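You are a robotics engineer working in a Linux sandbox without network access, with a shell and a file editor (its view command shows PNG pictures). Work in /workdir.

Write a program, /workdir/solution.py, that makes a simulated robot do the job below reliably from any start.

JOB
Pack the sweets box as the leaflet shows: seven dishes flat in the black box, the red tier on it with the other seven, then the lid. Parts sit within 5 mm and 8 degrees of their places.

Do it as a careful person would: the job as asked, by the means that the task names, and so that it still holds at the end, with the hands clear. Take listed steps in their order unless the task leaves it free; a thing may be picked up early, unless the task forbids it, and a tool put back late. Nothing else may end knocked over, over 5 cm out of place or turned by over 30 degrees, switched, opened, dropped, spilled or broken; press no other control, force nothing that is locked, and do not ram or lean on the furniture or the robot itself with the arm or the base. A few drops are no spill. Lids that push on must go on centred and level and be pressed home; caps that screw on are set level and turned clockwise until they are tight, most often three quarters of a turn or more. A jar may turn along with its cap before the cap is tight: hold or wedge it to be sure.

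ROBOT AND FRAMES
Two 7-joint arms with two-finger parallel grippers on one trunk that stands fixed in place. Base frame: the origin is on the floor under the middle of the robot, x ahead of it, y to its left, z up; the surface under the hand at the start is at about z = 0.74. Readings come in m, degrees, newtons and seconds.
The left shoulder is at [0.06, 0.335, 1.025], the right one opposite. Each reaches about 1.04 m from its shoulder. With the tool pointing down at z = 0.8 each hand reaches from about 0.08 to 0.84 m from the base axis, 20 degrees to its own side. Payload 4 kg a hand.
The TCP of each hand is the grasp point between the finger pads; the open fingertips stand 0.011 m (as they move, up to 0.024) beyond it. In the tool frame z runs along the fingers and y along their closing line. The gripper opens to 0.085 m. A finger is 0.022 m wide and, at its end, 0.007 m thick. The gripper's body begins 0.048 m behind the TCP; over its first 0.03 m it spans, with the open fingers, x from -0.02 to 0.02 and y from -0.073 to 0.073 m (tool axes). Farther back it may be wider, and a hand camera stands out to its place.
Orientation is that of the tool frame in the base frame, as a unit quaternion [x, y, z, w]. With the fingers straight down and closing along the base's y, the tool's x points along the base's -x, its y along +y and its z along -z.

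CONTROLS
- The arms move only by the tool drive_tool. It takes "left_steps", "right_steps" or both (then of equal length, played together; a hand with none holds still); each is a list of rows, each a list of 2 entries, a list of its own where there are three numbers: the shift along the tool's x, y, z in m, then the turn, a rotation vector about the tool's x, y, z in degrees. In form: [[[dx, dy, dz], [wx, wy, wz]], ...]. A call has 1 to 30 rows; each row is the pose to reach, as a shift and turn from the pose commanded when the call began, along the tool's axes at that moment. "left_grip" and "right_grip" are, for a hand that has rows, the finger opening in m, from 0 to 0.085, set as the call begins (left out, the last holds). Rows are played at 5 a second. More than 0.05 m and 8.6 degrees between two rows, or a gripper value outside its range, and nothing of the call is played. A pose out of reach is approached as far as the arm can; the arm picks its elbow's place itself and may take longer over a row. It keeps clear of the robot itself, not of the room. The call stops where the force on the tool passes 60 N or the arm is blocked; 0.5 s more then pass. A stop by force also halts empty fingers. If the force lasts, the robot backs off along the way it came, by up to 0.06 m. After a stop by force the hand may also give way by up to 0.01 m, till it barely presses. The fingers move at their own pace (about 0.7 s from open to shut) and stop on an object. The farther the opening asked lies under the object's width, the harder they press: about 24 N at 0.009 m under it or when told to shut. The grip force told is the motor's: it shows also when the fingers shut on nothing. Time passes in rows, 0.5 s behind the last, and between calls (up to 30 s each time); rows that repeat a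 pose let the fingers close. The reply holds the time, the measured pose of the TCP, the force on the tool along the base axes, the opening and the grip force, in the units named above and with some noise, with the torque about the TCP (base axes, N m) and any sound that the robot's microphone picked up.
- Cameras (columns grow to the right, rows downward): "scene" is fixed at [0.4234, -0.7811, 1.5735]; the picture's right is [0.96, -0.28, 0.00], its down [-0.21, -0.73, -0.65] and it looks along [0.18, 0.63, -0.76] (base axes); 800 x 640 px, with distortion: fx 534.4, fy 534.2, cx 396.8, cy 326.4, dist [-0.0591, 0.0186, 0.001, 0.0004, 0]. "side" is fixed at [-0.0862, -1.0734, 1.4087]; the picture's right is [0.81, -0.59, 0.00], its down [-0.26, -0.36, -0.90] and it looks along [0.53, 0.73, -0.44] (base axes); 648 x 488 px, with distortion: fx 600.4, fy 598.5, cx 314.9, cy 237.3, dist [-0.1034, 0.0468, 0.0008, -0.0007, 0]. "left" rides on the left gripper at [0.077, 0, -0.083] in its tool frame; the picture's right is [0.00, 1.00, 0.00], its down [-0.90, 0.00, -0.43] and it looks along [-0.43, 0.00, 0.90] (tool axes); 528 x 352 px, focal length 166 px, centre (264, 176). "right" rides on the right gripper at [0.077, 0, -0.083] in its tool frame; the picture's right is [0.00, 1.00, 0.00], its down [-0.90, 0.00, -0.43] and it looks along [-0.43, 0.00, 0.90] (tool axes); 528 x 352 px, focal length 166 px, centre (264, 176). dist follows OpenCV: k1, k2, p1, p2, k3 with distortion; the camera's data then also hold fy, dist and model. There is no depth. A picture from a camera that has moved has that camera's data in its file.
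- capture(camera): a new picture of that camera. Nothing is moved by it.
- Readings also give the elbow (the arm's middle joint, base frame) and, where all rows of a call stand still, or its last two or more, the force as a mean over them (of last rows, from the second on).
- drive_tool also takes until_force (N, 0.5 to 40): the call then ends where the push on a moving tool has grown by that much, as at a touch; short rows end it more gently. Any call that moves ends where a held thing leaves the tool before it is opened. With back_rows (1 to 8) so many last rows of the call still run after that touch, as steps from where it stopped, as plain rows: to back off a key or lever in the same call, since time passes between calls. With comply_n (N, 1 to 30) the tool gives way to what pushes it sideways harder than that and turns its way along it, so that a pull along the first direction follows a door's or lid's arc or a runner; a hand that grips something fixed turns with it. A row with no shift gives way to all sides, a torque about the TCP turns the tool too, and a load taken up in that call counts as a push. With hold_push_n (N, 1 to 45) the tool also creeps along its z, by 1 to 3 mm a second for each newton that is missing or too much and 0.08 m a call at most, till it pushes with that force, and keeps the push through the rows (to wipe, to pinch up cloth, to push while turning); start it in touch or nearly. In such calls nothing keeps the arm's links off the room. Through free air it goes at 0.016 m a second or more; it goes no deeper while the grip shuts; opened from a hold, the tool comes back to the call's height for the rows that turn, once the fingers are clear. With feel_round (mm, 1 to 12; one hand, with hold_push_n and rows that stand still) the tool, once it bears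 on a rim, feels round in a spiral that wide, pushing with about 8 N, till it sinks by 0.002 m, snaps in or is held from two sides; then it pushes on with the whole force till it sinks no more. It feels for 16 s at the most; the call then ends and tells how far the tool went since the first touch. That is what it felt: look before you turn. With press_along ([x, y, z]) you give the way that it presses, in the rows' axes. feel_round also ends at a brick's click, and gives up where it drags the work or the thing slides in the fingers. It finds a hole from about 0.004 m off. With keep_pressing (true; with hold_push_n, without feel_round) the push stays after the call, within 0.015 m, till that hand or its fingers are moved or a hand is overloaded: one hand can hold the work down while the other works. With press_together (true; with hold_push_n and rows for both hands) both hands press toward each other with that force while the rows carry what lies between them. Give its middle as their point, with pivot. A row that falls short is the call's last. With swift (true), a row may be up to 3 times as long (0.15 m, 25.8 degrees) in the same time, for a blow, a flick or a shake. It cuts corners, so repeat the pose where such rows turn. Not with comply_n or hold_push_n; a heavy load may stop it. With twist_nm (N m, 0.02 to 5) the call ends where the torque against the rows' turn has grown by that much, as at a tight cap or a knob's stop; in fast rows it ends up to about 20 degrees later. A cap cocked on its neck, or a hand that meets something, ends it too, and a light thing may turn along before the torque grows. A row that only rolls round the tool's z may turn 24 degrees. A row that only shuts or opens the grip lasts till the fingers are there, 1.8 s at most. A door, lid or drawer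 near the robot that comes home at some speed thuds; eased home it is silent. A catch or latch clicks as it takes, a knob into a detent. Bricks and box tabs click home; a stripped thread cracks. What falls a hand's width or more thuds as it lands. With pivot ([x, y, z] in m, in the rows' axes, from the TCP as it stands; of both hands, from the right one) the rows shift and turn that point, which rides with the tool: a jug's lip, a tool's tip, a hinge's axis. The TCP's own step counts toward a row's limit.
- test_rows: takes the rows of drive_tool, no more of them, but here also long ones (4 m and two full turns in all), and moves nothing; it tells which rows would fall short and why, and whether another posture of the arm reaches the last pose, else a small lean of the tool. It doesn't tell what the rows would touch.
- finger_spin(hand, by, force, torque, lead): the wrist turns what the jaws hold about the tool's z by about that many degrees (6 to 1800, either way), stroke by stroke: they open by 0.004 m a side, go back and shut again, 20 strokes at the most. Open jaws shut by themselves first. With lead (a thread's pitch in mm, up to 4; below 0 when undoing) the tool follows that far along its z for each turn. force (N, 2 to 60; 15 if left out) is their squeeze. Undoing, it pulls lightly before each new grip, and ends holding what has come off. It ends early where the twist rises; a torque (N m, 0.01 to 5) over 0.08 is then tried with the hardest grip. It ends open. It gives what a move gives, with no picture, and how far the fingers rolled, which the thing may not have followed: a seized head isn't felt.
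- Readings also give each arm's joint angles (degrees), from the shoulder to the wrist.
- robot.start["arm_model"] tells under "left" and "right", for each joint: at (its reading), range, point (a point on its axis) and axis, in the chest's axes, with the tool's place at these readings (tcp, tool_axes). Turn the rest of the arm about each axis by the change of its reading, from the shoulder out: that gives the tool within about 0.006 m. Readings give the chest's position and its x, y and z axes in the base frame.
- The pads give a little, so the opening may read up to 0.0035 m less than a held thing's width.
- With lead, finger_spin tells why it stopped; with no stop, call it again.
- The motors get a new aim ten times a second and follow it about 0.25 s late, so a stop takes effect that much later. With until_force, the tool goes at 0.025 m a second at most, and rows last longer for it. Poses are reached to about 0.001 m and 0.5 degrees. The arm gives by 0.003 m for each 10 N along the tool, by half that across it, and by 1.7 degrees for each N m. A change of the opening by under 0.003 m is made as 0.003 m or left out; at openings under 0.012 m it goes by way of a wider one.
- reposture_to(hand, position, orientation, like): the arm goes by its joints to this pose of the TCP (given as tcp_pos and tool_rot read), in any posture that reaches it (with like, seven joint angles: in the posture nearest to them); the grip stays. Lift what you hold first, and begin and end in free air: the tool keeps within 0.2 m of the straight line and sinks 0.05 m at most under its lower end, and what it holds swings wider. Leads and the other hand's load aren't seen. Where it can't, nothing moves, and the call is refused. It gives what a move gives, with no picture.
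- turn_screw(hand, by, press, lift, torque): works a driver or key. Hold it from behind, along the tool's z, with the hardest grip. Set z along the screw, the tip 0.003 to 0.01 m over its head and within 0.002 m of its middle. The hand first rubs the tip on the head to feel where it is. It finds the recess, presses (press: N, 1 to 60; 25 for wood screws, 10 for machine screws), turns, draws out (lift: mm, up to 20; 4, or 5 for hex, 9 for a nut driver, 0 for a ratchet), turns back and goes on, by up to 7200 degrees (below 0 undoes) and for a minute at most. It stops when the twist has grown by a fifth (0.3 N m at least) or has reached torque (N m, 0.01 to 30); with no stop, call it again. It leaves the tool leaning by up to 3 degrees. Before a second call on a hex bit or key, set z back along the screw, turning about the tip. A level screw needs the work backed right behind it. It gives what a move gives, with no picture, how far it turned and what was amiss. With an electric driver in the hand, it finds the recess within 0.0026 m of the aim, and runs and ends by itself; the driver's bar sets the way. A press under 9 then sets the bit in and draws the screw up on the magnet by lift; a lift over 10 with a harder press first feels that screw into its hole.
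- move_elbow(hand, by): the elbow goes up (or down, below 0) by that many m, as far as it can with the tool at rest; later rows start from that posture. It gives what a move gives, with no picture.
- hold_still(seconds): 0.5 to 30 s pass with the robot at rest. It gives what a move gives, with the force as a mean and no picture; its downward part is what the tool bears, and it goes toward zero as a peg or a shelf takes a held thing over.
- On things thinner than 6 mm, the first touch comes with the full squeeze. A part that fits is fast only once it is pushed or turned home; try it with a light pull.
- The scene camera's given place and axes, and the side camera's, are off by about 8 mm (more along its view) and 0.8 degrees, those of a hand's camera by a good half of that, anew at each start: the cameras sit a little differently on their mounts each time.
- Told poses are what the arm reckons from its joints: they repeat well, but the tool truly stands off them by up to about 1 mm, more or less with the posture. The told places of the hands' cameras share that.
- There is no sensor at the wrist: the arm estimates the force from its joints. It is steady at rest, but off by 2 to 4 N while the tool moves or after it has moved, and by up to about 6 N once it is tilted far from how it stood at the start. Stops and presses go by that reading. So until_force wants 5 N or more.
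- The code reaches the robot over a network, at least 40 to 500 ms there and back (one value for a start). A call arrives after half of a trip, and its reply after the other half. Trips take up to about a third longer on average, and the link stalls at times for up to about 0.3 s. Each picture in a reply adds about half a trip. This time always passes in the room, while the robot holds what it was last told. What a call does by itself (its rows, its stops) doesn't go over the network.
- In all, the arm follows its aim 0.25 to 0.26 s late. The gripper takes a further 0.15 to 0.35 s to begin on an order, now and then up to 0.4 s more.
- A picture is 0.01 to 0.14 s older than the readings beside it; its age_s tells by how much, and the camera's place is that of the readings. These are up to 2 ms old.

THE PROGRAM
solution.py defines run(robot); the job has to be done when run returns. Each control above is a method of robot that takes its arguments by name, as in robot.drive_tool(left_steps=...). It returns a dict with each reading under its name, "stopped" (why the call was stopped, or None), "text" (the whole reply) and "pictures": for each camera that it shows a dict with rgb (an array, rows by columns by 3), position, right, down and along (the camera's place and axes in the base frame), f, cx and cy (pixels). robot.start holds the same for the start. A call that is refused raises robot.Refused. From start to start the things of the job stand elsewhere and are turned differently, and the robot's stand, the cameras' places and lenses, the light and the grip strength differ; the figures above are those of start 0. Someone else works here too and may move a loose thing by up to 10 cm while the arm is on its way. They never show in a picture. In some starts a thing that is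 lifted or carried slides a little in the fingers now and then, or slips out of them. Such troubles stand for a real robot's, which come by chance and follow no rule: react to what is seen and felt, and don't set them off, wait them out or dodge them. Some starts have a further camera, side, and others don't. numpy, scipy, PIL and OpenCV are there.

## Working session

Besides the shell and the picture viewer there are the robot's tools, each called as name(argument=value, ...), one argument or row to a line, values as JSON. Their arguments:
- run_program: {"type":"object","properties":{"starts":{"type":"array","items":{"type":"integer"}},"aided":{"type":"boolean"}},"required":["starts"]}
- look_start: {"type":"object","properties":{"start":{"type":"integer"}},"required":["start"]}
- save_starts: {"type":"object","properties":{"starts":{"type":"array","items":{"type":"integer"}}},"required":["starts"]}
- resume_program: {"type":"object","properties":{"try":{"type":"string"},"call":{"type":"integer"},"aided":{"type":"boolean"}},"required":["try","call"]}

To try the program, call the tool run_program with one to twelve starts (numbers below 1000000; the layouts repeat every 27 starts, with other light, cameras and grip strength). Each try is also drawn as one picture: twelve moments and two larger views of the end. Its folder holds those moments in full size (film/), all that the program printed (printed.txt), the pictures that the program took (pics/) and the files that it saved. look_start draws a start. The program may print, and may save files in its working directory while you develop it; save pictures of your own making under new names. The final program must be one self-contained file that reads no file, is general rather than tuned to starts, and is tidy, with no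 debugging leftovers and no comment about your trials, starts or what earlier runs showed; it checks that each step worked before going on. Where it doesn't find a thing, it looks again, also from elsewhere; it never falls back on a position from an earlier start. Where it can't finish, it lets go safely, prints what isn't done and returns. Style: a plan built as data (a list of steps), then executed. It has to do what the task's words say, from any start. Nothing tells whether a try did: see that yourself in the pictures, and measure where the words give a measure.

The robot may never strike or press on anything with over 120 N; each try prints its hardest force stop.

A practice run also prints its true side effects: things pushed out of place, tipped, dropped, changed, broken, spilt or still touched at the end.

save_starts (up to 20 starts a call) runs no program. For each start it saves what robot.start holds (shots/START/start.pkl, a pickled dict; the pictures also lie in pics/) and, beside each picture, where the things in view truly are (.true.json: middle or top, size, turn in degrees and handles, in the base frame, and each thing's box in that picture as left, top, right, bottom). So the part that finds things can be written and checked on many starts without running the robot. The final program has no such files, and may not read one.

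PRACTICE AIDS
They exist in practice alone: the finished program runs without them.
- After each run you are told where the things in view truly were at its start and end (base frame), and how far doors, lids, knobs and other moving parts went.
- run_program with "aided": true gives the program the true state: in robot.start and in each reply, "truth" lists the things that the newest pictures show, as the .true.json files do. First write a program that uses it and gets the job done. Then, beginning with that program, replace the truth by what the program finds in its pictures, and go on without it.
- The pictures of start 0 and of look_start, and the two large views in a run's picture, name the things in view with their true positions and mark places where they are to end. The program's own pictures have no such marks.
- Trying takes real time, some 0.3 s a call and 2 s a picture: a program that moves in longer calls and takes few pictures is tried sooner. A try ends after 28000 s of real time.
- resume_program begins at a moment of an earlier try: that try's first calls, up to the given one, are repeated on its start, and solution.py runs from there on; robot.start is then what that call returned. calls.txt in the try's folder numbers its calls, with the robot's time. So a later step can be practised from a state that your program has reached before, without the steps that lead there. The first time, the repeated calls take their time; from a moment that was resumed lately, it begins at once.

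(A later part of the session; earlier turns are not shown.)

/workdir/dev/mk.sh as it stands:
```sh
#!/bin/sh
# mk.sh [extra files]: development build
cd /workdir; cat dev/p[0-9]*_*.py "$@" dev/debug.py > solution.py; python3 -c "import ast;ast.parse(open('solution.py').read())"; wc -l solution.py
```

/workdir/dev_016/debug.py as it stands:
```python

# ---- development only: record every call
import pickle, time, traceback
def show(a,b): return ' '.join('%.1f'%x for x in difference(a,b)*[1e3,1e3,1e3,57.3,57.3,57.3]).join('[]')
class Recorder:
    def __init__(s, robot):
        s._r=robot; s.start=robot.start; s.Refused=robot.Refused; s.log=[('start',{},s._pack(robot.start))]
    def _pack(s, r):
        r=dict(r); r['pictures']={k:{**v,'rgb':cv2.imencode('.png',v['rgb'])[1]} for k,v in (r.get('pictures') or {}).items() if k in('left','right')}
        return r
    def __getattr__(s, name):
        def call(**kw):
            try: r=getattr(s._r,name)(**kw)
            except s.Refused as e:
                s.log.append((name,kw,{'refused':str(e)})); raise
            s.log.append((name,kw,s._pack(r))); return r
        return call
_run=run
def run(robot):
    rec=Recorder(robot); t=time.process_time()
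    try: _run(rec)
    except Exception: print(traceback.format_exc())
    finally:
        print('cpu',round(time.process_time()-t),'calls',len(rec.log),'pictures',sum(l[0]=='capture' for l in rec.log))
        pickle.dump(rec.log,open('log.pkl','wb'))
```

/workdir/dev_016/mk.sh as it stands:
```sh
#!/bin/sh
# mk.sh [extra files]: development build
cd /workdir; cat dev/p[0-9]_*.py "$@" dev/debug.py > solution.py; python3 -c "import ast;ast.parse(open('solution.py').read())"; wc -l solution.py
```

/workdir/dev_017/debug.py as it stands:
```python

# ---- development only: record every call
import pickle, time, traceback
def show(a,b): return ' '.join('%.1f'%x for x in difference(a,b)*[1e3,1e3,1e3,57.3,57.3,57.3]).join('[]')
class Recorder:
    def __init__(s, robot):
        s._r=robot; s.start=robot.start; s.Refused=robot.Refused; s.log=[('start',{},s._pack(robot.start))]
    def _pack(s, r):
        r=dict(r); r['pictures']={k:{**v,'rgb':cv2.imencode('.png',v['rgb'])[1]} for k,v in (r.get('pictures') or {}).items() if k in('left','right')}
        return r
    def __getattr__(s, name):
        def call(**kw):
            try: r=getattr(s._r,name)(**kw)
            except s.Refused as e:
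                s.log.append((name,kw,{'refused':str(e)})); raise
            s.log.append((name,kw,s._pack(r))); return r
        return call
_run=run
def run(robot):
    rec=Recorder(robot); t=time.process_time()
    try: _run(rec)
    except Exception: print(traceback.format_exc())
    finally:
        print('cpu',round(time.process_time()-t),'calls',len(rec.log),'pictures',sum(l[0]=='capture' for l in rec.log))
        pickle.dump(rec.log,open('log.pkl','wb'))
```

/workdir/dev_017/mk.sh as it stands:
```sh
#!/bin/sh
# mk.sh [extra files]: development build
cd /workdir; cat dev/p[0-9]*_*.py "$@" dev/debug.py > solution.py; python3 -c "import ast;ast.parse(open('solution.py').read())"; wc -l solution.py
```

run_program(
  starts=[2,6,10],
  aided=true,
)

```text
start 2: the program ran to its end; ended at 736 s after 313 calls; force stops 0; side effects: none; picture: runs/018_start2/film.png
truly, at the start (base frame, m): sweets box middle [0.588, 0.093, 0.769], turned 164.0 degrees; upper tier middle [0.834, 0.193, 0.772], turned -93.0 degrees; sweets box lid middle [0.839, -0.097, 0.759], turned -173.0 degrees; red red date dish middle [0.594, 0.542, 0.762], turned 159.0 degrees; red red date dish middle [0.468, 0.355, 0.762], turned 93.0 degrees; green pumpkin seed dish middle [0.67, 0.27, 0.762], turned 2.0 degrees; blue dried plum dish middle [0.522, 0.248, 0.762], turned 1.0 degrees; white lotus seed dish middle [0.599, 0.391, 0.762], turned 14.0 degrees; yellow candied ginger dish middle [0.556, 0.317, 0.762], turned -1.0 degrees; yellow candied ginger dish middle [0.773, 0.36, 0.762], turned 47.0 degrees; teal melon seed dish middle [0.721, -0.415, 0.762], turned 72.0 degrees; teal melon seed dish middle [0.668, -0.089, 0.762], turned 7.0 degrees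; purple longan dish middle [0.808, -0.294, 0.762], turned -2.0 degrees; purple longan dish middle [0.507, -0.194, 0.762], turned 23.0 degrees; pink peanut dish middle [0.565, -0.325, 0.762], turned 104.0 degrees; pink peanut dish middle [0.568, -0.088, 0.762], turned 2.0 degrees
truly, at the end (base frame, m): sweets box middle [0.589, 0.092, 0.769], turned 164.0 degrees; upper tier middle [0.589, 0.092, 0.824], turned -106.0 degrees; sweets box lid middle [0.589, 0.092, 0.869], turned 165.0 degrees; red red date dish middle [0.632, 0.08, 0.768], turned -106.0 degrees; red red date dish middle [0.601, 0.134, 0.768], turned -16.0 degrees; green pumpkin seed dish middle [0.534, 0.061, 0.768], turned -106.0 degrees; blue dried plum dish middle [0.533, 0.13, 0.768], turned 74.0 degrees; white lotus seed dish middle [0.578, 0.051, 0.768], turned -13.0 degrees; yellow candied ginger dish middle [0.613, 0.017, 0.768], turned -16.0 degrees; yellow candied ginger dish middle [0.566, 0.097, 0.768], turned -105.0 degrees; teal melon seed dish middle [0.563, 0.157, 0.826], turned 74.0 degrees; teal melon seed dish middle [0.616, 0.027, 0.826], turned -105.0 degrees; purple longan dish middle [0.645, 0.133, 0.826], turned -105.0 degrees; purple longan dish middle [0.534, 0.05, 0.826], turned 75.0 degrees; pink peanut dish middle [0.65, 0.076, 0.826], turned -105.0 degrees; pink peanut dish middle [0.529, 0.108, 0.826], turned 76.0 degrees
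 -0.5 -0.1 0.0 0.0 -0.2]
put the pink dish into the tier left True 0.6 tilt 0 call 245
   pick off [0.0 0.1 0.6 -0.0 0.0 0.2]
      gauge 0.68 78 [0.7 -0.2 0.3 0.1 0.4 0.2] 0.77 108 [-0.5 0.1 0.9 1.0 3.0 -0.1]
   target off [-1.1 0.5 -0.9 -1.0 -3.0 0.2] 0.80 195 [0.18 0.08 0.07]
      gauge 0.77 107 [-0.4 0.1 0.1 -0.0 -0.1 -0.0] 0.77 107 [0.3 -0.0 -0.2 -0.3 -1.5 -0.0]
   target off [0.0 -0.2 -0.1 0.0 0.1 0.0] 0.82 240 [0.12 0.09 0.06]
   down False [1.8 -0.4 3.6 -0.3 -0.2 -0.2] call 257
      gauge 0.96 109 [1.3 -0.7 -0.1 0.0 0.0 2.3] 0.96 109 [0.9 -0.6 -0.4 0.1 0.6 2.3]
   after [1.3 -0.7 -0.1 0.0 0.0 2.3]
put the pink dish into the tier right True 4.7 tilt -10 call 260
   pick off [0.3 0.3 -0.3 0.0 -0.1 0.2]
      gauge 0.63 92 [-0.3 -0.1 0.6 -0.1 -0.2 -0.2] 0.71 99 [0.9 -0.5 4.8 -1.8 -5.8 -0.8]
   target off [3.0 -0.1 -4.7 1.8 5.8 0.8] 0.77 177 [0.22 0.08 0.08]
      gauge 0.72 96 [-0.4 0.2 0.1 0.0 0.1 0.2] 0.71 104 [-1.1 0.3 -0.1 0.2 1.1 0.2]
   target off [0.6 0.2 -0.1 -0.0 -0.1 -0.1] 0.79 174 [0.18 0.12 0.11]
   down True [0.3 0.1 6.6 0.1 -0.2 0.1] call 274
   pressed [0.2 0.5 6.4 0.1 -0.4 0.1] [-2.6, -2.9, 6.5]
      gauge 0.84 130 [0.5 0.7 0.6 -0.0 -0.1 -0.5] 0.85 130 [1.2 0.7 0.5 -0.1 -1.5 -0.5]
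   after [0.5 0.7 0.6 -0.0 -0.1 -0.5]
put the orange dish into the tier right True 0.2 tilt 8 call 279
   pick off [-0.5 -0.1 0.6 0.1 -0.0 0.1]
      gauge 0.91 126 [0.4 -0.1 0.6 -0.2 0.2 -0.1] 0.91 125 [0.4 -0.1 0.8 -0.4 0.2 -0.1]
   target off [1.0 -0.2 -0.6 0.2 -0.2 0.1] 0.83 245 [0.1  0.1  0.06]
   down False [-0.1 -0.2 1.5 -0.2 0.3 -0.1] call 289
      gauge 0.95 134 [1.1 -1.1 0.4 0.0 0.0 0.1] 0.95 134 [1.0 -1.0 0.5 0.3 0.4 0.0]
   after [1.1 -1.1 0.4 0.0 0.0 0.1]
   inspect
      purple 0.77 [0.6 -1.0 -0.6 0.0 0.0 -0.2]
      teal 0.83 [-0.1 0.5 -0.4 0.1 0.0 -0.2]
      purple 0.88 [0.4 -0.0 -0.7 0.1 0.0 0.3]
      teal 0.79 [0.3 -0.9 -0.5 0.0 -0.0 0.1]
      pink 0.97 [0.7 -0.5 -0.5 0.0 0.1 1.1]
      pink 0.98 [0.1 0.8 -0.2 0.0 -0.0 0.1]
      orange 0.88 [1.0 -1.1 -0.6 0.1 0.1 -0.2]
put on the lid right True 2.1 tilt 27 call 294
   pick off [-0.5 1.4 0.2 -0.1 0.2 -0.1]
      gauge 0.84 118 [1.0 -0.3 1.2 -0.3 -0.9 -0.2] 0.85 118 [1.0 -0.3 1.4 -0.2 -0.9 -0.2]
   target off [-0.3 -0.6 -1.0 0.3 0.9 0.2] 0.86 172 [0.23 0.15 0.1 ]
   down False [0.1 0.8 2.0 -0.2 -0.1 -0.3] call 305
      gauge 0.88 424 [-0.2 0.9 0.1 -0.0 0.2 -0.0] 0.89 424 [-0.2 0.9 0.3 -0.0 0.2 -0.0]
   after [-0.2 0.9 0.1 -0.0 0.2 -0.0]
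The box is packed.
cpu 56 calls 314 pictures 79

start 6: the program ran to its end; ended at 712 s after 272 calls; force stops 0; side effects: none; picture: runs/018_start6/film.png
truly, at the start (base frame, m): sweets box middle [0.533, 0.055, 0.769], turned -90.0 degrees; upper tier middle [0.826, 0.18, 0.772], turned -86.0 degrees; sweets box lid middle [0.817, -0.042, 0.759], turned -98.0 degrees; red red date dish middle [0.485, 0.525, 0.762], turned 176.0 degrees; red red date dish middle [0.491, 0.351, 0.762], turned 79.0 degrees; green pumpkin seed dish middle [0.654, 0.218, 0.762], turned 5.0 degrees; blue dried plum dish middle [0.799, 0.398, 0.762], turned 40.0 degrees; white lotus seed dish middle [0.664, 0.35, 0.762], turned -17.0 degrees; yellow candied ginger dish middle [0.465, 0.198, 0.762], turned 158.0 degrees; yellow candied ginger dish middle [0.725, 0.493, 0.762], turned 12.0 degrees; teal melon seed dish middle [0.66, -0.423, 0.762], turned -137.0 degrees; teal melon seed dish middle [0.626, -0.128, 0.762], turned -170.0 degrees; purple longan dish middle [0.752, -0.227, 0.762], turned 143.0 degrees; purple longan dish middle [0.529, -0.135, 0.762], turned 89.0 degrees; pink peanut dish middle [0.575, -0.329, 0.762], turned -174.0 degrees; pink peanut dish middle [0.459, -0.266, 0.762], turned 30.0 degrees
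truly, at the end (base frame, m): sweets box middle [0.533, 0.055, 0.769], turned -90.0 degrees; upper tier middle [0.534, 0.055, 0.824], turned -90.0 degrees; sweets box lid middle [0.534, 0.055, 0.869], turned -90.0 degrees; red red date dish middle [0.578, 0.054, 0.768], turned -90.0 degrees; red red date dish middle [0.533, 0.098, 0.768], turned 0.0 degrees; green pumpkin seed dish middle [0.489, 0.01, 0.768], turned -90.0 degrees; blue dried plum dish middle [0.47, 0.075, 0.768], turned -90.0 degrees; white lotus seed dish middle [0.534, 0.011, 0.768], turned 1.0 degrees; yellow candied ginger dish middle [0.511, 0.054, 0.768], turned -90.0 degrees; yellow candied ginger dish middle [0.576, -0.011, 0.768], turned 0.0 degrees; teal melon seed dish middle [0.589, 0.098, 0.826], turned 0.0 degrees; teal melon seed dish middle [0.479, 0.012, 0.826], turned -180.0 degrees; purple longan dish middle [0.589, 0.013, 0.826], turned 180.0 degrees; purple longan dish middle [0.478, 0.098, 0.826], turned 0.0 degrees; pink peanut dish middle [0.531, 0.118, 0.826], turned 0.0 degrees; pink peanut dish middle [0.534, -0.006, 0.826], turned 180.0 degrees
 130 [-0.2 0.3 0.5 0.0 0.4 -0.1] 0.83 130 [-0.3 0.3 0.8 0.2 0.8 -0.2]
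   target off [0.3 -0.4 -0.5 -0.0 -0.4 0.2] 0.81 170 [0.17 0.07 0.06]
   down False [-0.2 0.0 1.3 -0.0 -0.1 0.3] call 206
      gauge 0.82 130 [-0.4 -0.3 0.2 -0.0 0.0 0.2] 0.82 130 [-0.5 -0.5 0.3 -0.5 0.3 0.4]
   after [-0.4 -0.3 0.2 -0.0 0.0 0.2]
put the pink dish into the tier right True 0.8 tilt 8 call 209
   pick off [0.3 0.1 -0.3 -0.0 0.0 -0.0]
      gauge 0.77 122 [-0.3 -0.6 1.6 -0.3 0.0 -0.3] 0.83 122 [-0.4 -0.5 2.9 -1.0 0.3 -0.4]
   target off [-0.6 0.7 -1.6 0.3 -0.0 0.3] 0.81 229 [0.1  0.12 0.07]
   down False [0.4 0.0 0.9 -0.2 -0.1 -0.3] call 220
      gauge 0.95 72 [-2.5 -0.0 -0.0 -0.0 -0.0 0.1] 0.95 71 [-2.2 -0.2 -0.0 -0.4 -0.4 0.4]
   after [-2.5 -0.0 -0.0 -0.0 -0.0 0.1]
put the pink dish into the tier right True 1.0 tilt 0 call 223
   pick off [0.6 -0.3 -0.2 -0.0 0.0 0.3]
      gauge 0.67 69 [0.2 -1.0 0.4 -0.1 -0.0 -0.0] 0.72 84 [0.4 -1.7 2.0 -2.5 -0.4 0.5]
   target off [0.4 1.2 -0.4 0.1 0.0 0.2] 0.85 195 [0.06 0.15 0.06]
   down False [0.2 0.3 0.8 0.1 -0.0 -0.1] call 233
      gauge 0.70 99 [-0.2 1.5 0.3 -0.0 -0.0 -0.3] 0.71 99 [-0.3 1.6 0.8 -0.2 0.1 -0.2]
   after [-0.2 1.5 0.3 -0.0 -0.0 -0.3]
put the orange dish into the tier right True 0.0 tilt 0 call 236
   pick off [-0.9 -0.1 -0.2 0.1 -0.0 -0.1]
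      gauge 0.87 131 [-0.1 -0.2 0.9 -0.2 0.2 0.4] 0.87 131 [-0.1 -0.2 1.0 -0.4 0.2 0.3]
   target off [0.6 -0.2 -0.9 0.2 -0.2 -0.4] 0.80 262 [0.1  0.07 0.05]
   down True [-0.3 -0.1 1.5 -0.0 -0.2 0.1] call 246
   pressed [-0.2 -0.1 1.6 0.1 0.0 0.1] [0.0, 0.6, 2.0]
      gauge 0.96 130 [-0.5 0.2 -0.2 0.0 0.0 -0.0] 0.97 130 [-0.7 0.2 -0.3 0.1 0.3 -0.1]
   after [-0.5 0.2 -0.2 0.0 0.0 -0.0]
   inspect
      purple 0.78 [-1.3 0.2 -0.7 0.0 0.1 0.4]
      teal 0.95 [0.5 0.2 -0.1 0.0 -0.0 0.2]
      purple 0.88 [0.3 0.4 -0.3 0.0 -0.0 -0.3]
      teal 0.90 [-0.7 -0.4 -0.9 -0.0 0.0 0.2]
      pink 0.74 [-2.7 0.7 -0.5 0.0 0.0 0.0]
      pink 0.80 [-0.2 1.0 -0.5 -0.0 0.1 -0.4]
      orange 0.87 [-0.2 0.3 -0.7 0.1 0.1 -0.1]
put on the lid right True 2.5 tilt 21 call 253
   pick off [-0.2 -0.0 -0.7 -0.1 0.0 -0.1]
      gauge 0.84 119 [-0.5 -0.2 1.9 -0.1 -0.3 0.6] 0.85 119 [-0.5 -0.3 2.2 -0.0 -0.2 0.6]
   target off [0.5 0.2 -1.9 0.1 0.3 -0.6] 0.91 174 [0.13 0.21 0.08]
   down False [-0.5 -0.0 2.1 0.0 -0.2 -0.1] call 264
      gauge 0.90 448 [-0.2 0.2 0.7 0.1 0.1 -0.0] 0.90 447 [-0.3 0.2 0.8 0.2 0.2 -0.0]
   after [-0.2 0.2 0.7 0.1 0.1 -0.0]
The box is packed.
cpu 49 calls 273 pictures 70

start 10: the program ran to its end; ended at 759 s after 298 calls; force stops 0; side effects: none; picture: runs/018_start10/film.png
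truly, at the start (base frame, m): sweets box middle [0.51, -0.225, 0.769], turned -20.0 degrees; upper tier middle [0.817, -0.169, 0.772], turned -98.0 degrees; sweets box lid middle [0.755, -0.401, 0.759], turned 173.0 degrees; red red date dish middle [0.568, 0.099, 0.762], turned -14.0 degrees; red red date dish middle [0.702, 0.273, 0.762], turned 153.0 degrees; green pumpkin seed dish middle [0.666, -0.1, 0.762], turned -17.0 degrees; blue dried plum dish middle [0.463, -0.023, 0.762], turned -138.0 degrees; white lotus seed dish middle [0.712, 0.066, 0.762], turned -11.0 degrees; yellow candied ginger dish middle [0.855, 0.029, 0.762], turned 106.0 degrees; yellow candied ginger dish middle [0.827, 0.179, 0.762], turned -101.0 degrees; teal melon seed dish middle [0.343, -0.651, 0.762], turned -30.0 degrees; teal melon seed dish middle [0.512, -0.474, 0.762], turned -11.0 degrees; purple longan dish middle [0.625, -0.689, 0.762], turned 156.0 degrees; purple longan dish middle [0.465, -0.596, 0.762], turned 59.0 degrees; pink peanut dish middle [0.585, -0.56, 0.762], turned -69.0 degrees; pink peanut dish middle [0.483, -0.371, 0.762], turned -16.0 degrees
truly, at the end (base frame, m): sweets box middle [0.51, -0.225, 0.769], turned -20.0 degrees; upper tier middle [0.509, -0.225, 0.824], turned -110.0 degrees; sweets box lid middle [0.51, -0.225, 0.869], turned 160.0 degrees; red red date dish middle [0.551, -0.241, 0.768], turned -110.0 degrees; red red date dish middle [0.525, -0.184, 0.768], turned -21.0 degrees; green pumpkin seed dish middle [0.453, -0.253, 0.768], turned -110.0 degrees; blue dried plum dish middle [0.458, -0.183, 0.768], turned -110.0 degrees; white lotus seed dish middle [0.496, -0.267, 0.768], turned -20.0 degrees; yellow candied ginger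 dish middle [0.528, -0.302, 0.768], turned -20.0 degrees; yellow candied ginger dish middle [0.488, -0.218, 0.768], turned -110.0 degrees; teal melon seed dish middle [0.531, -0.292, 0.826], turned -110.0 degrees; teal melon seed dish middle [0.488, -0.158, 0.826], turned 70.0 degrees; purple longan dish middle [0.569, -0.188, 0.826], turned -111.0 degrees; purple longan dish middle [0.45, -0.262, 0.826], turned 70.0 degrees; pink peanut dish middle [0.569, -0.246, 0.826], turned -110.0 degrees; pink peanut dish middle [0.451, -0.203, 0.826], turned 70.0 degrees
 right True 0.9 tilt 0 call 225
   pick off [0.1 0.5 -0.8 -0.0 -0.0 -0.4]
      gauge 0.81 135 [0.2 0.3 1.2 0.2 -0.1 0.3] 0.82 135 [0.4 0.1 1.6 0.2 -0.5 0.0]
   target off [0.1 -0.5 -1.2 -0.2 0.1 -0.3] 0.80 228 [0.08 0.13 0.06]
   down False [0.4 -0.1 1.3 0.0 -0.0 -0.0] call 235
      gauge 0.83 75 [0.7 0.2 0.3 -0.0 0.0 0.1] 0.83 75 [0.6 -0.0 0.4 -0.2 0.3 0.3]
   after [0.7 0.2 0.3 -0.0 0.0 0.1]
put the pink dish into the tier right True 0.8 tilt 0 call 238
   pick off [0.3 0.2 -0.6 -0.0 -0.0 0.3]
      gauge 0.69 83 [-0.0 0.1 0.3 0.1 0.2 -0.2] 0.73 97 [-0.4 0.3 1.2 0.6 1.3 -0.1]
   target off [0.8 -0.3 -0.3 -0.1 -0.2 0.2] 0.80 179 [0.18 0.08 0.07]
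   down False [0.0 0.3 0.9 0.1 -0.2 0.2] call 248
      gauge 0.92 99 [-0.7 0.6 0.4 0.0 0.1 0.6] 0.93 116 [-0.9 0.7 0.4 0.3 0.5 0.7]
   after [-0.7 0.6 0.4 0.0 0.1 0.6]
put the pink dish into the tier right True 0.1 tilt 0 call 251
   pick off [-0.5 0.4 -0.3 -0.0 -0.1 0.0]
      gauge 0.78 120 [0.6 -0.1 0.6 0.2 0.4 0.1] 0.79 120 [0.2 0.2 0.9 0.9 1.3 -0.0]
   target off [-1.1 0.3 -0.6 -0.2 -0.4 -0.1] 0.78 231 [0.12 0.08 0.06]
   down False [0.3 0.2 1.7 -0.2 0.0 0.0] call 261
      gauge 0.98 78 [-0.1 0.5 0.1 0.0 0.0 -0.0] 0.98 78 [-0.0 0.5 0.4 0.2 0.3 -0.1]
   after [-0.1 0.5 0.1 0.0 0.0 -0.0]
put the orange dish into the tier right True 0.9 tilt 0 call 264
   pick off [0.1 1.0 -0.1 -0.1 0.0 -0.0]
      gauge 0.85 131 [0.4 0.4 2.1 -0.1 0.1 0.3] 0.86 130 [0.6 0.5 2.6 -0.2 -0.1 0.4]
   target off [-0.4 -0.4 -2.1 0.1 -0.1 -0.5] 0.72 249 [0.1  0.07 0.05]
   down False [0.2 0.3 1.9 0.0 -0.1 -0.2] call 274
      gauge 0.92 140 [0.4 -1.7 -0.5 0.0 -0.0 -0.1] 0.92 140 [0.4 -1.7 -0.6 0.1 -0.1 -0.1]
   after [0.4 -1.7 -0.5 0.0 -0.0 -0.1]
   inspect
      purple 0.63 [-0.5 -0.3 -0.5 0.0 0.1 -0.3]
      teal 0.85 [-0.5 0.6 -0.5 0.1 0.1 0.0]
      purple 0.88 [0.1 0.4 -0.4 0.1 0.1 -0.4]
      teal 0.87 [0.5 -0.8 -0.5 -0.0 0.1 -0.0]
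      pink 0.96 [-0.1 0.4 -0.4 0.0 0.1 0.8]
      pink 0.97 [0.5 0.1 -0.1 -0.0 0.0 0.1]
      orange 0.90 [0.4 -1.8 -0.9 0.1 0.1 -0.1]
put on the lid right True 0.3 tilt 8 call 279
   pick off [-0.4 0.9 -0.1 -0.1 -0.1 0.0]
      gauge 0.83 115 [-0.3 0.3 1.0 -0.1 -0.1 0.1] 0.83 115 [-0.3 0.3 1.1 -0.1 -0.0 0.1]
   target off [0.4 -0.3 -1.0 0.1 0.1 -0.1] 0.86 166 [0.18 0.13 0.09]
   down False [0.2 -0.0 1.4 -0.1 -0.2 0.1] call 290
      gauge 0.87 424 [-0.2 0.1 0.4 0.1 -0.0 -0.1] 0.88 424 [-0.2 0.0 0.5 0.3 -0.1 -0.1]
   after [-0.2 0.1 0.4 0.1 -0.0 -0.1]
The box is packed.
cpu 50 calls 299 pictures 80
```

```bash
cd /workdir && ls runs/018_start2 && grep -hE "^(put|set|inspect|move|look|roll).*: |found|locate|settle|^clear|^push" runs/018_start*/printed.txt; cat >> dev/debug.py <<'EOF'
import builtins
def print(*a, **k):
    builtins.print(*a, **k, file=open('debug.txt','a'))
    t=str(a[0]) if a else ''
    if len(a)==1 and not t.startswith(' ') or t.strip().split(' ')[0] in ('cpu','INJECTED','clear','push','locate','settle','found'): builtins.print(*a, **k)
EOF
sh dev/mk.sh dev/x_slip.py
```

```text
calls.txt
film
film.png
log.pkl
pics
printed.txt
solution.py
   found purple call 53 False
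move the tier part: the left arm was stopped in row 9 (left hand): the held thing left the tool; the commanded pose is now the measured one
   found tier call 139 [-15.6 0.2 -77.2 0.2 0.3 0.4]
move the purple part: the right arm was stopped in row 5 (right hand): the held thing left the tool; the commanded pose is now the measured one
   found purple call 183 [-0.1 -2.6 -43.1 -0.0 0.1 1.2]
2074 solution.py
```

run_program(
  starts=[0,1,5],
  aided=true,
)

```text
start 0: the program ran to its end; ended at 1386 s after 497 calls; force stops 0; side effects: none; picture: runs/019_start0/film.png
truly, at the start (base frame, m): sweets box middle [0.572, -0.074, 0.769], turned -90.0 degrees; upper tier middle [0.823, 0.083, 0.772], turned -87.0 degrees; sweets box lid middle [0.859, -0.14, 0.759], turned -97.0 degrees; red red date dish middle [0.522, 0.374, 0.762], turned 175.0 degrees; red red date dish middle [0.478, 0.2, 0.762], turned 97.0 degrees; green pumpkin seed dish middle [0.656, 0.096, 0.762], turned 12.0 degrees; blue dried plum dish middle [0.527, 0.066, 0.762], turned -1.0 degrees; white lotus seed dish middle [0.602, 0.238, 0.762], turned -30.0 degrees; yellow candied ginger dish middle [0.768, 0.27, 0.762], turned -159.0 degrees; yellow candied ginger dish middle [0.704, 0.361, 0.762], turned 8.0 degrees; teal melon seed dish middle [0.516, -0.28, 0.762], turned -164.0 degrees; teal melon seed dish middle [0.709, -0.462, 0.762], turned 18.0 degrees; purple longan dish middle [0.731, -0.329, 0.762], turned 93.0 degrees; purple longan dish middle [0.621, -0.338, 0.762], turned 30.0 degrees; pink peanut dish middle [0.578, -0.532, 0.762], turned -98.0 degrees; pink peanut dish middle [0.676, -0.222, 0.762], turned 18.0 degrees
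truly, at the end (base frame, m): sweets box middle [0.572, -0.074, 0.769], turned -90.0 degrees; upper tier middle [0.572, -0.073, 0.824], turned -90.0 degrees; sweets box lid middle [0.573, -0.073, 0.869], turned -90.0 degrees; red red date dish middle [0.617, -0.074, 0.768], turned -90.0 degrees; red red date dish middle [0.572, -0.031, 0.768], turned 0.0 degrees; green pumpkin seed dish middle [0.527, -0.119, 0.768], turned -90.0 degrees; blue dried plum dish middle [0.508, -0.053, 0.768], turned -89.0 degrees; white lotus seed dish middle [0.573, -0.117, 0.768], turned 0.0 degrees; yellow candied ginger dish middle [0.615, -0.139, 0.768], turned 0.0 degrees; yellow candied ginger dish middle [0.549, -0.074, 0.768], turned -90.0 degrees; teal melon seed dish middle [0.518, -0.116, 0.826], turned -180.0 degrees; teal melon seed dish middle [0.628, -0.03, 0.826], turned 0.0 degrees; purple longan dish middle [0.628, -0.115, 0.826], turned -180.0 degrees; purple longan dish middle [0.517, -0.03, 0.826], turned 1.0 degrees; pink peanut dish middle [0.574, -0.136, 0.826], turned -179.0 degrees; pink peanut dish middle [0.572, -0.01, 0.826], turned 0.0 degrees
INJECTED slip, tilt 46 call 83
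move the blue part: the left arm was stopped (the thing left the tool)
   locate blue tilt 93 share 0.81 [0.532 0.084 0.762] call 92
   settle blue tilt 87 share 0.71 [0.543 0.075 0.761]
push blue right roll tilt 87 cost 0.9 [-49.  42.   5.] call 99
   found blue call 109 [-15.5 14.0 -20.2 -59.5 -64.0 -3.9]
move the blue part: it has been moved
INJECTED slip, tilt 25 call 124
move the blue part: the right arm was stopped (the thing left the tool)
   locate blue tilt 89 share 0.82 [0.51  0.203 0.76 ] call 133
   settle blue tilt 90 share 0.84 [0.5   0.213 0.76 ]
clear blue left tilt 90 rel 52 call 140
INJECTED slip, tilt 32 call 323
move the pink part: the right arm was stopped (the thing left the tool)
   locate pink tilt 92 share 0.62 [ 0.672 -0.191  0.763] call 334
   settle pink tilt 91 share 0.65 [ 0.664 -0.202  0.762]
clear pink right tilt 91 rel 52 call 341
move the pink part: the right arm fell short
look: the right arm fell short
look: the right arm fell short
look: the right arm fell short
look: the right arm fell short
look: the right arm fell short
look: the right arm fell short
look: the right arm fell short
look: the right arm fell short
look: the right arm fell short
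look: the right arm fell short
look: the right arm fell short
look: the right arm fell short
look: the right arm fell short
look: the right arm fell short
look: the right arm fell short
look: the right arm fell short
look: the right arm fell short
   locate pink tilt 129 share 0.00 [0.85 0.38 0.78] call 380
   locate pink tilt 55 share 0.12 [0.962 0.132 0.765] call 382
   locate pink tilt 6 share 0.33 [ 0.682 -0.21   0.744] call 384
   locate pink tilt 116 share 0.05 [0.493 0.032 0.877] call 386
   locate pink tilt 16 share 0.48 [ 0.568 -0.014  0.835] call 388
   settle pink tilt 38 share 0.36 [ 0.569 -0.009  0.848]
clear pink left tilt 34 rel 42 call 395
move the pink part: the fingers do not hold it
   settle pink tilt 25 share 0.36 [ 0.574 -0.004  0.832]
   locate pink tilt 39 share 0.42 [ 0.576 -0.185  0.767] call 454
   settle pink tilt 3 share 0.83 [ 0.676 -0.212  0.758]
The box is packed.
cpu 157 calls 498 pictures 124

start 1: the program ran to its end; ended at 505 s after 208 calls; force stops 0; side effects: none; picture: runs/019_start1/film.png
truly, at the start (base frame, m): sweets box middle [0.576, -0.021, 0.769], turned -85.0 degrees; upper tier middle [0.84, 0.108, 0.772], turned -90.0 degrees; sweets box lid middle [0.837, -0.121, 0.759], turned -90.0 degrees; red red date dish middle [0.555, 0.45, 0.762], turned -165.0 degrees; red red date dish middle [0.506, 0.282, 0.762], turned 90.0 degrees; green pumpkin seed dish middle [0.68, 0.179, 0.762], turned 15.0 degrees; blue dried plum dish middle [0.552, 0.142, 0.762], turned -9.0 degrees; white lotus seed dish middle [0.646, 0.317, 0.762], turned 129.0 degrees; yellow candied ginger dish middle [0.821, 0.457, 0.762], turned 74.0 degrees; yellow candied ginger dish middle [0.787, 0.312, 0.762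], turned -32.0 degrees; teal melon seed dish middle [0.491, -0.379, 0.762], turned -154.0 degrees; teal melon seed dish middle [0.682, -0.188, 0.762], turned -5.0 degrees; purple longan dish middle [0.639, -0.307, 0.762], turned -88.0 degrees; purple longan dish middle [0.769, -0.434, 0.762], turned -50.0 degrees; pink peanut dish middle [0.845, -0.277, 0.762], turned -38.0 degrees; pink peanut dish middle [0.507, -0.192, 0.762], turned 33.0 degrees
truly, at the end (base frame, m): sweets box middle [0.577, -0.021, 0.769], turned -85.0 degrees; upper tier middle [0.84, 0.108, 0.772], turned -90.0 degrees; sweets box lid middle [0.837, -0.121, 0.759], turned -90.0 degrees; red red date dish middle [0.621, -0.017, 0.768], turned -85.0 degrees; red red date dish middle [0.574, 0.023, 0.768], turned 5.0 degrees; green pumpkin seed dish middle [0.536, -0.07, 0.768], turned -85.0 degrees; blue dried plum dish middle [0.512, -0.005, 0.768], turned 95.0 degrees; white lotus seed dish middle [0.646, 0.317, 0.762], turned 129.0 degrees; yellow candied ginger dish middle [0.947, 0.45, 0.755], turned 63.0 degrees; yellow candied ginger dish middle [0.787, 0.312, 0.762], turned -32.0 degrees; teal melon seed dish middle [0.491, -0.379, 0.762], turned -154.0 degrees; teal melon seed dish middle [0.682, -0.188, 0.762], turned -5.0 degrees; purple longan dish middle [0.639, -0.307, 0.762], turned -88.0 degrees; purple longan dish middle [0.769, -0.434, 0.762], turned -50.0 degrees; pink peanut dish middle [0.845, -0.277, 0.762], turned -38.0 degrees; pink peanut dish middle [0.507, -0.192, 0.762], turned 33.0 degrees
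   found pink call 45 False
INJECTED slip, tilt 37 call 82
move the green part: the left arm was stopped (the thing left the tool)
   found green call 88 [-28.0 30.6 -77.0 -0.1 -0.3 36.0]
INJECTED slip, tilt 42 call 112
move the blue part: the left arm was stopped (the thing left the tool)
   locate blue tilt 97 share 0.70 [ 0.529 -0.043  0.771] call 123
   settle blue tilt 90 share 0.76 [ 0.539 -0.032  0.768]
push blue left roll tilt 90 cost 17.5 [-50. -43.   6.] call 130
   found blue call 143 [16.4 9.8 -23.0 50.7 -74.5 -10.2]
move the blue part: the fingers met something on their way
move the blue part: the fingers met something on their way
move the blue part: the fingers met something on their way
INJECTED slip, tilt 38 call 193
move the yellow part: the left arm was stopped (the thing left the tool)
   locate yellow tilt 89 share 0.65 [0.969 0.443 0.76 ] call 201
   settle yellow tilt 93 share 0.70 [0.957 0.449 0.76 ]
put the yellow dish into the box: no way to stand the yellow part up
put the yellow dish into the box: no way to stand the yellow part up
put the yellow dish into the box: no way to stand the yellow part up
put the yellow dish into the box: no way to stand the yellow part up
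put the yellow dish into the box: no way to stand the yellow part up
put the yellow dish into the box: no way to stand the yellow part up
put the yellow dish into the box: no way to stand the yellow part up
put the yellow dish into the box: no way to stand the yellow part up
put the yellow dish into the box: no way to stand the yellow part up
put the yellow dish into the box: no way to stand the yellow part up
put the yellow dish into the box: no way to stand the yellow part up
put the yellow dish into the box: no way to stand the yellow part up
put the yellow dish into the box: no way to stand the yellow part up
put the yellow dish into the box: no way to stand the yellow part up
put the yellow dish into the box: no way to stand the yellow part up
put the yellow dish into the box: all attempts failed
Not done: put the yellow dish into the box; put the white dish into the box; put the yellow dish into the box; inspect the box; put on the tier; put the purple dish into the tier; put the teal dish into the tier; put the purple dish into the tier; put the teal dish into the tier; put the pink dish into the tier; put the pink dish into the tier; put the orange dish into the tier; inspect the tier; put on the lid
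cpu 104 calls 209 pictures 60

start 5: the program ran to its end; ended at 1021 s after 423 calls; force stops 0; side effects: none; picture: runs/019_start5/film.png
truly, at the start (base frame, m): sweets box middle [0.561, -0.086, 0.769], turned -91.0 degrees; upper tier middle [0.812, 0.036, 0.772], turned -84.0 degrees; sweets box lid middle [0.824, -0.214, 0.759], turned -9.0 degrees; red red date dish middle [0.494, 0.344, 0.762], turned 164.0 degrees; red red date dish middle [0.469, 0.166, 0.762], turned 92.0 degrees; green pumpkin seed dish middle [0.65, 0.082, 0.762], turned 9.0 degrees; blue dried plum dish middle [0.479, 0.052, 0.762], turned 5.0 degrees; white lotus seed dish middle [0.847, 0.202, 0.762], turned 92.0 degrees; yellow candied ginger dish middle [0.555, 0.127, 0.762], turned -2.0 degrees; yellow candied ginger dish middle [0.783, 0.324, 0.762], turned 52.0 degrees; teal melon seed dish middle [0.484, -0.511, 0.762], turned -94.0 degrees; teal melon seed dish middle [0.666, -0.278, 0.762], turned 1.0 degrees; purple longan dish middle [0.706, -0.408, 0.762], turned -98.0 degrees; purple longan dish middle [0.466, -0.256, 0.762], turned -86.0 degrees; pink peanut dish middle [0.572, -0.59, 0.762], turned -161.0 degrees; pink peanut dish middle [0.568, -0.243, 0.762], turned 46.0 degrees
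truly, at the end (base frame, m): sweets box middle [0.561, -0.086, 0.769], turned -91.0 degrees; upper tier middle [0.561, -0.086, 0.824], turned -91.0 degrees; sweets box lid middle [0.562, -0.086, 0.869], turned -1.0 degrees; red red date dish middle [0.605, -0.087, 0.768], turned -91.0 degrees; red red date dish middle [0.561, -0.043, 0.768], turned -1.0 degrees; green pumpkin seed dish middle [0.515, -0.13, 0.768], turned -91.0 degrees; blue dried plum dish middle [0.497, -0.063, 0.768], turned 89.0 degrees; white lotus seed dish middle [0.559, -0.129, 0.768], turned 89.0 degrees; yellow candied ginger dish middle [0.602, -0.153, 0.768], turned -1.0 degrees; yellow candied ginger dish middle [0.537, -0.085, 0.768], turned -92.0 degrees; teal melon seed dish middle [0.505, -0.128, 0.826], turned 179.0 degrees; teal melon seed dish middle [0.617, -0.045, 0.826], turned -1.0 degrees; purple longan dish middle [0.616, -0.129, 0.826], turned 179.0 degrees; purple longan dish middle [0.508, -0.042, 0.826], turned -1.0 degrees; pink peanut dish middle [0.563, -0.023, 0.826], turned -1.0 degrees; pink peanut dish middle [0.561, -0.149, 0.826], turned 179.0 degrees
INJECTED slip, tilt 27 call 73
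move the green part: the left arm was stopped (the thing left the tool)
   found green call 79 [-18.6 55.3 -76.2 0.0 -0.3 56.7]
INJECTED slip, tilt 46 call 118
move the yellow part: the right arm was stopped (the thing left the tool)
   locate yellow tilt 90 share 0.78 [0.458 0.051 0.758] call 129
   settle yellow tilt 89 share 0.80 [0.447 0.045 0.759]
clear yellow left tilt 89 rel 61 call 136
INJECTED slip, tilt 45 call 149
move the yellow part: the left arm was stopped (the thing left the tool)
   found yellow call 153 [38.0 81.3 -86.5 -17.9 -17.2 116.2]
move the teal part: the fingers do not hold it
INJECTED slip, tilt 42 call 308
move the pink part: the right arm was stopped (the thing left the tool)
   locate pink tilt 87 share 0.71 [ 0.589 -0.29   0.762] call 319
   settle pink tilt 88 share 0.67 [ 0.575 -0.293  0.762]
push pink right roll tilt 88 cost 0.4 [64. 13.  4.] call 326
   found pink call 333 [27.2 5.6 -21.5 -16.7 86.1 -0.4]
INJECTED slip, tilt 43 call 344
move the pink part: the right arm was stopped (the thing left the tool)
   locate pink tilt 44 share 0.73 [ 0.596 -0.162  0.844] call 355
   settle pink tilt 41 share 0.73 [ 0.595 -0.152  0.851]
clear pink right tilt 43 rel 15 call 362
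The box is packed.
cpu 109 calls 424 pictures 101
```

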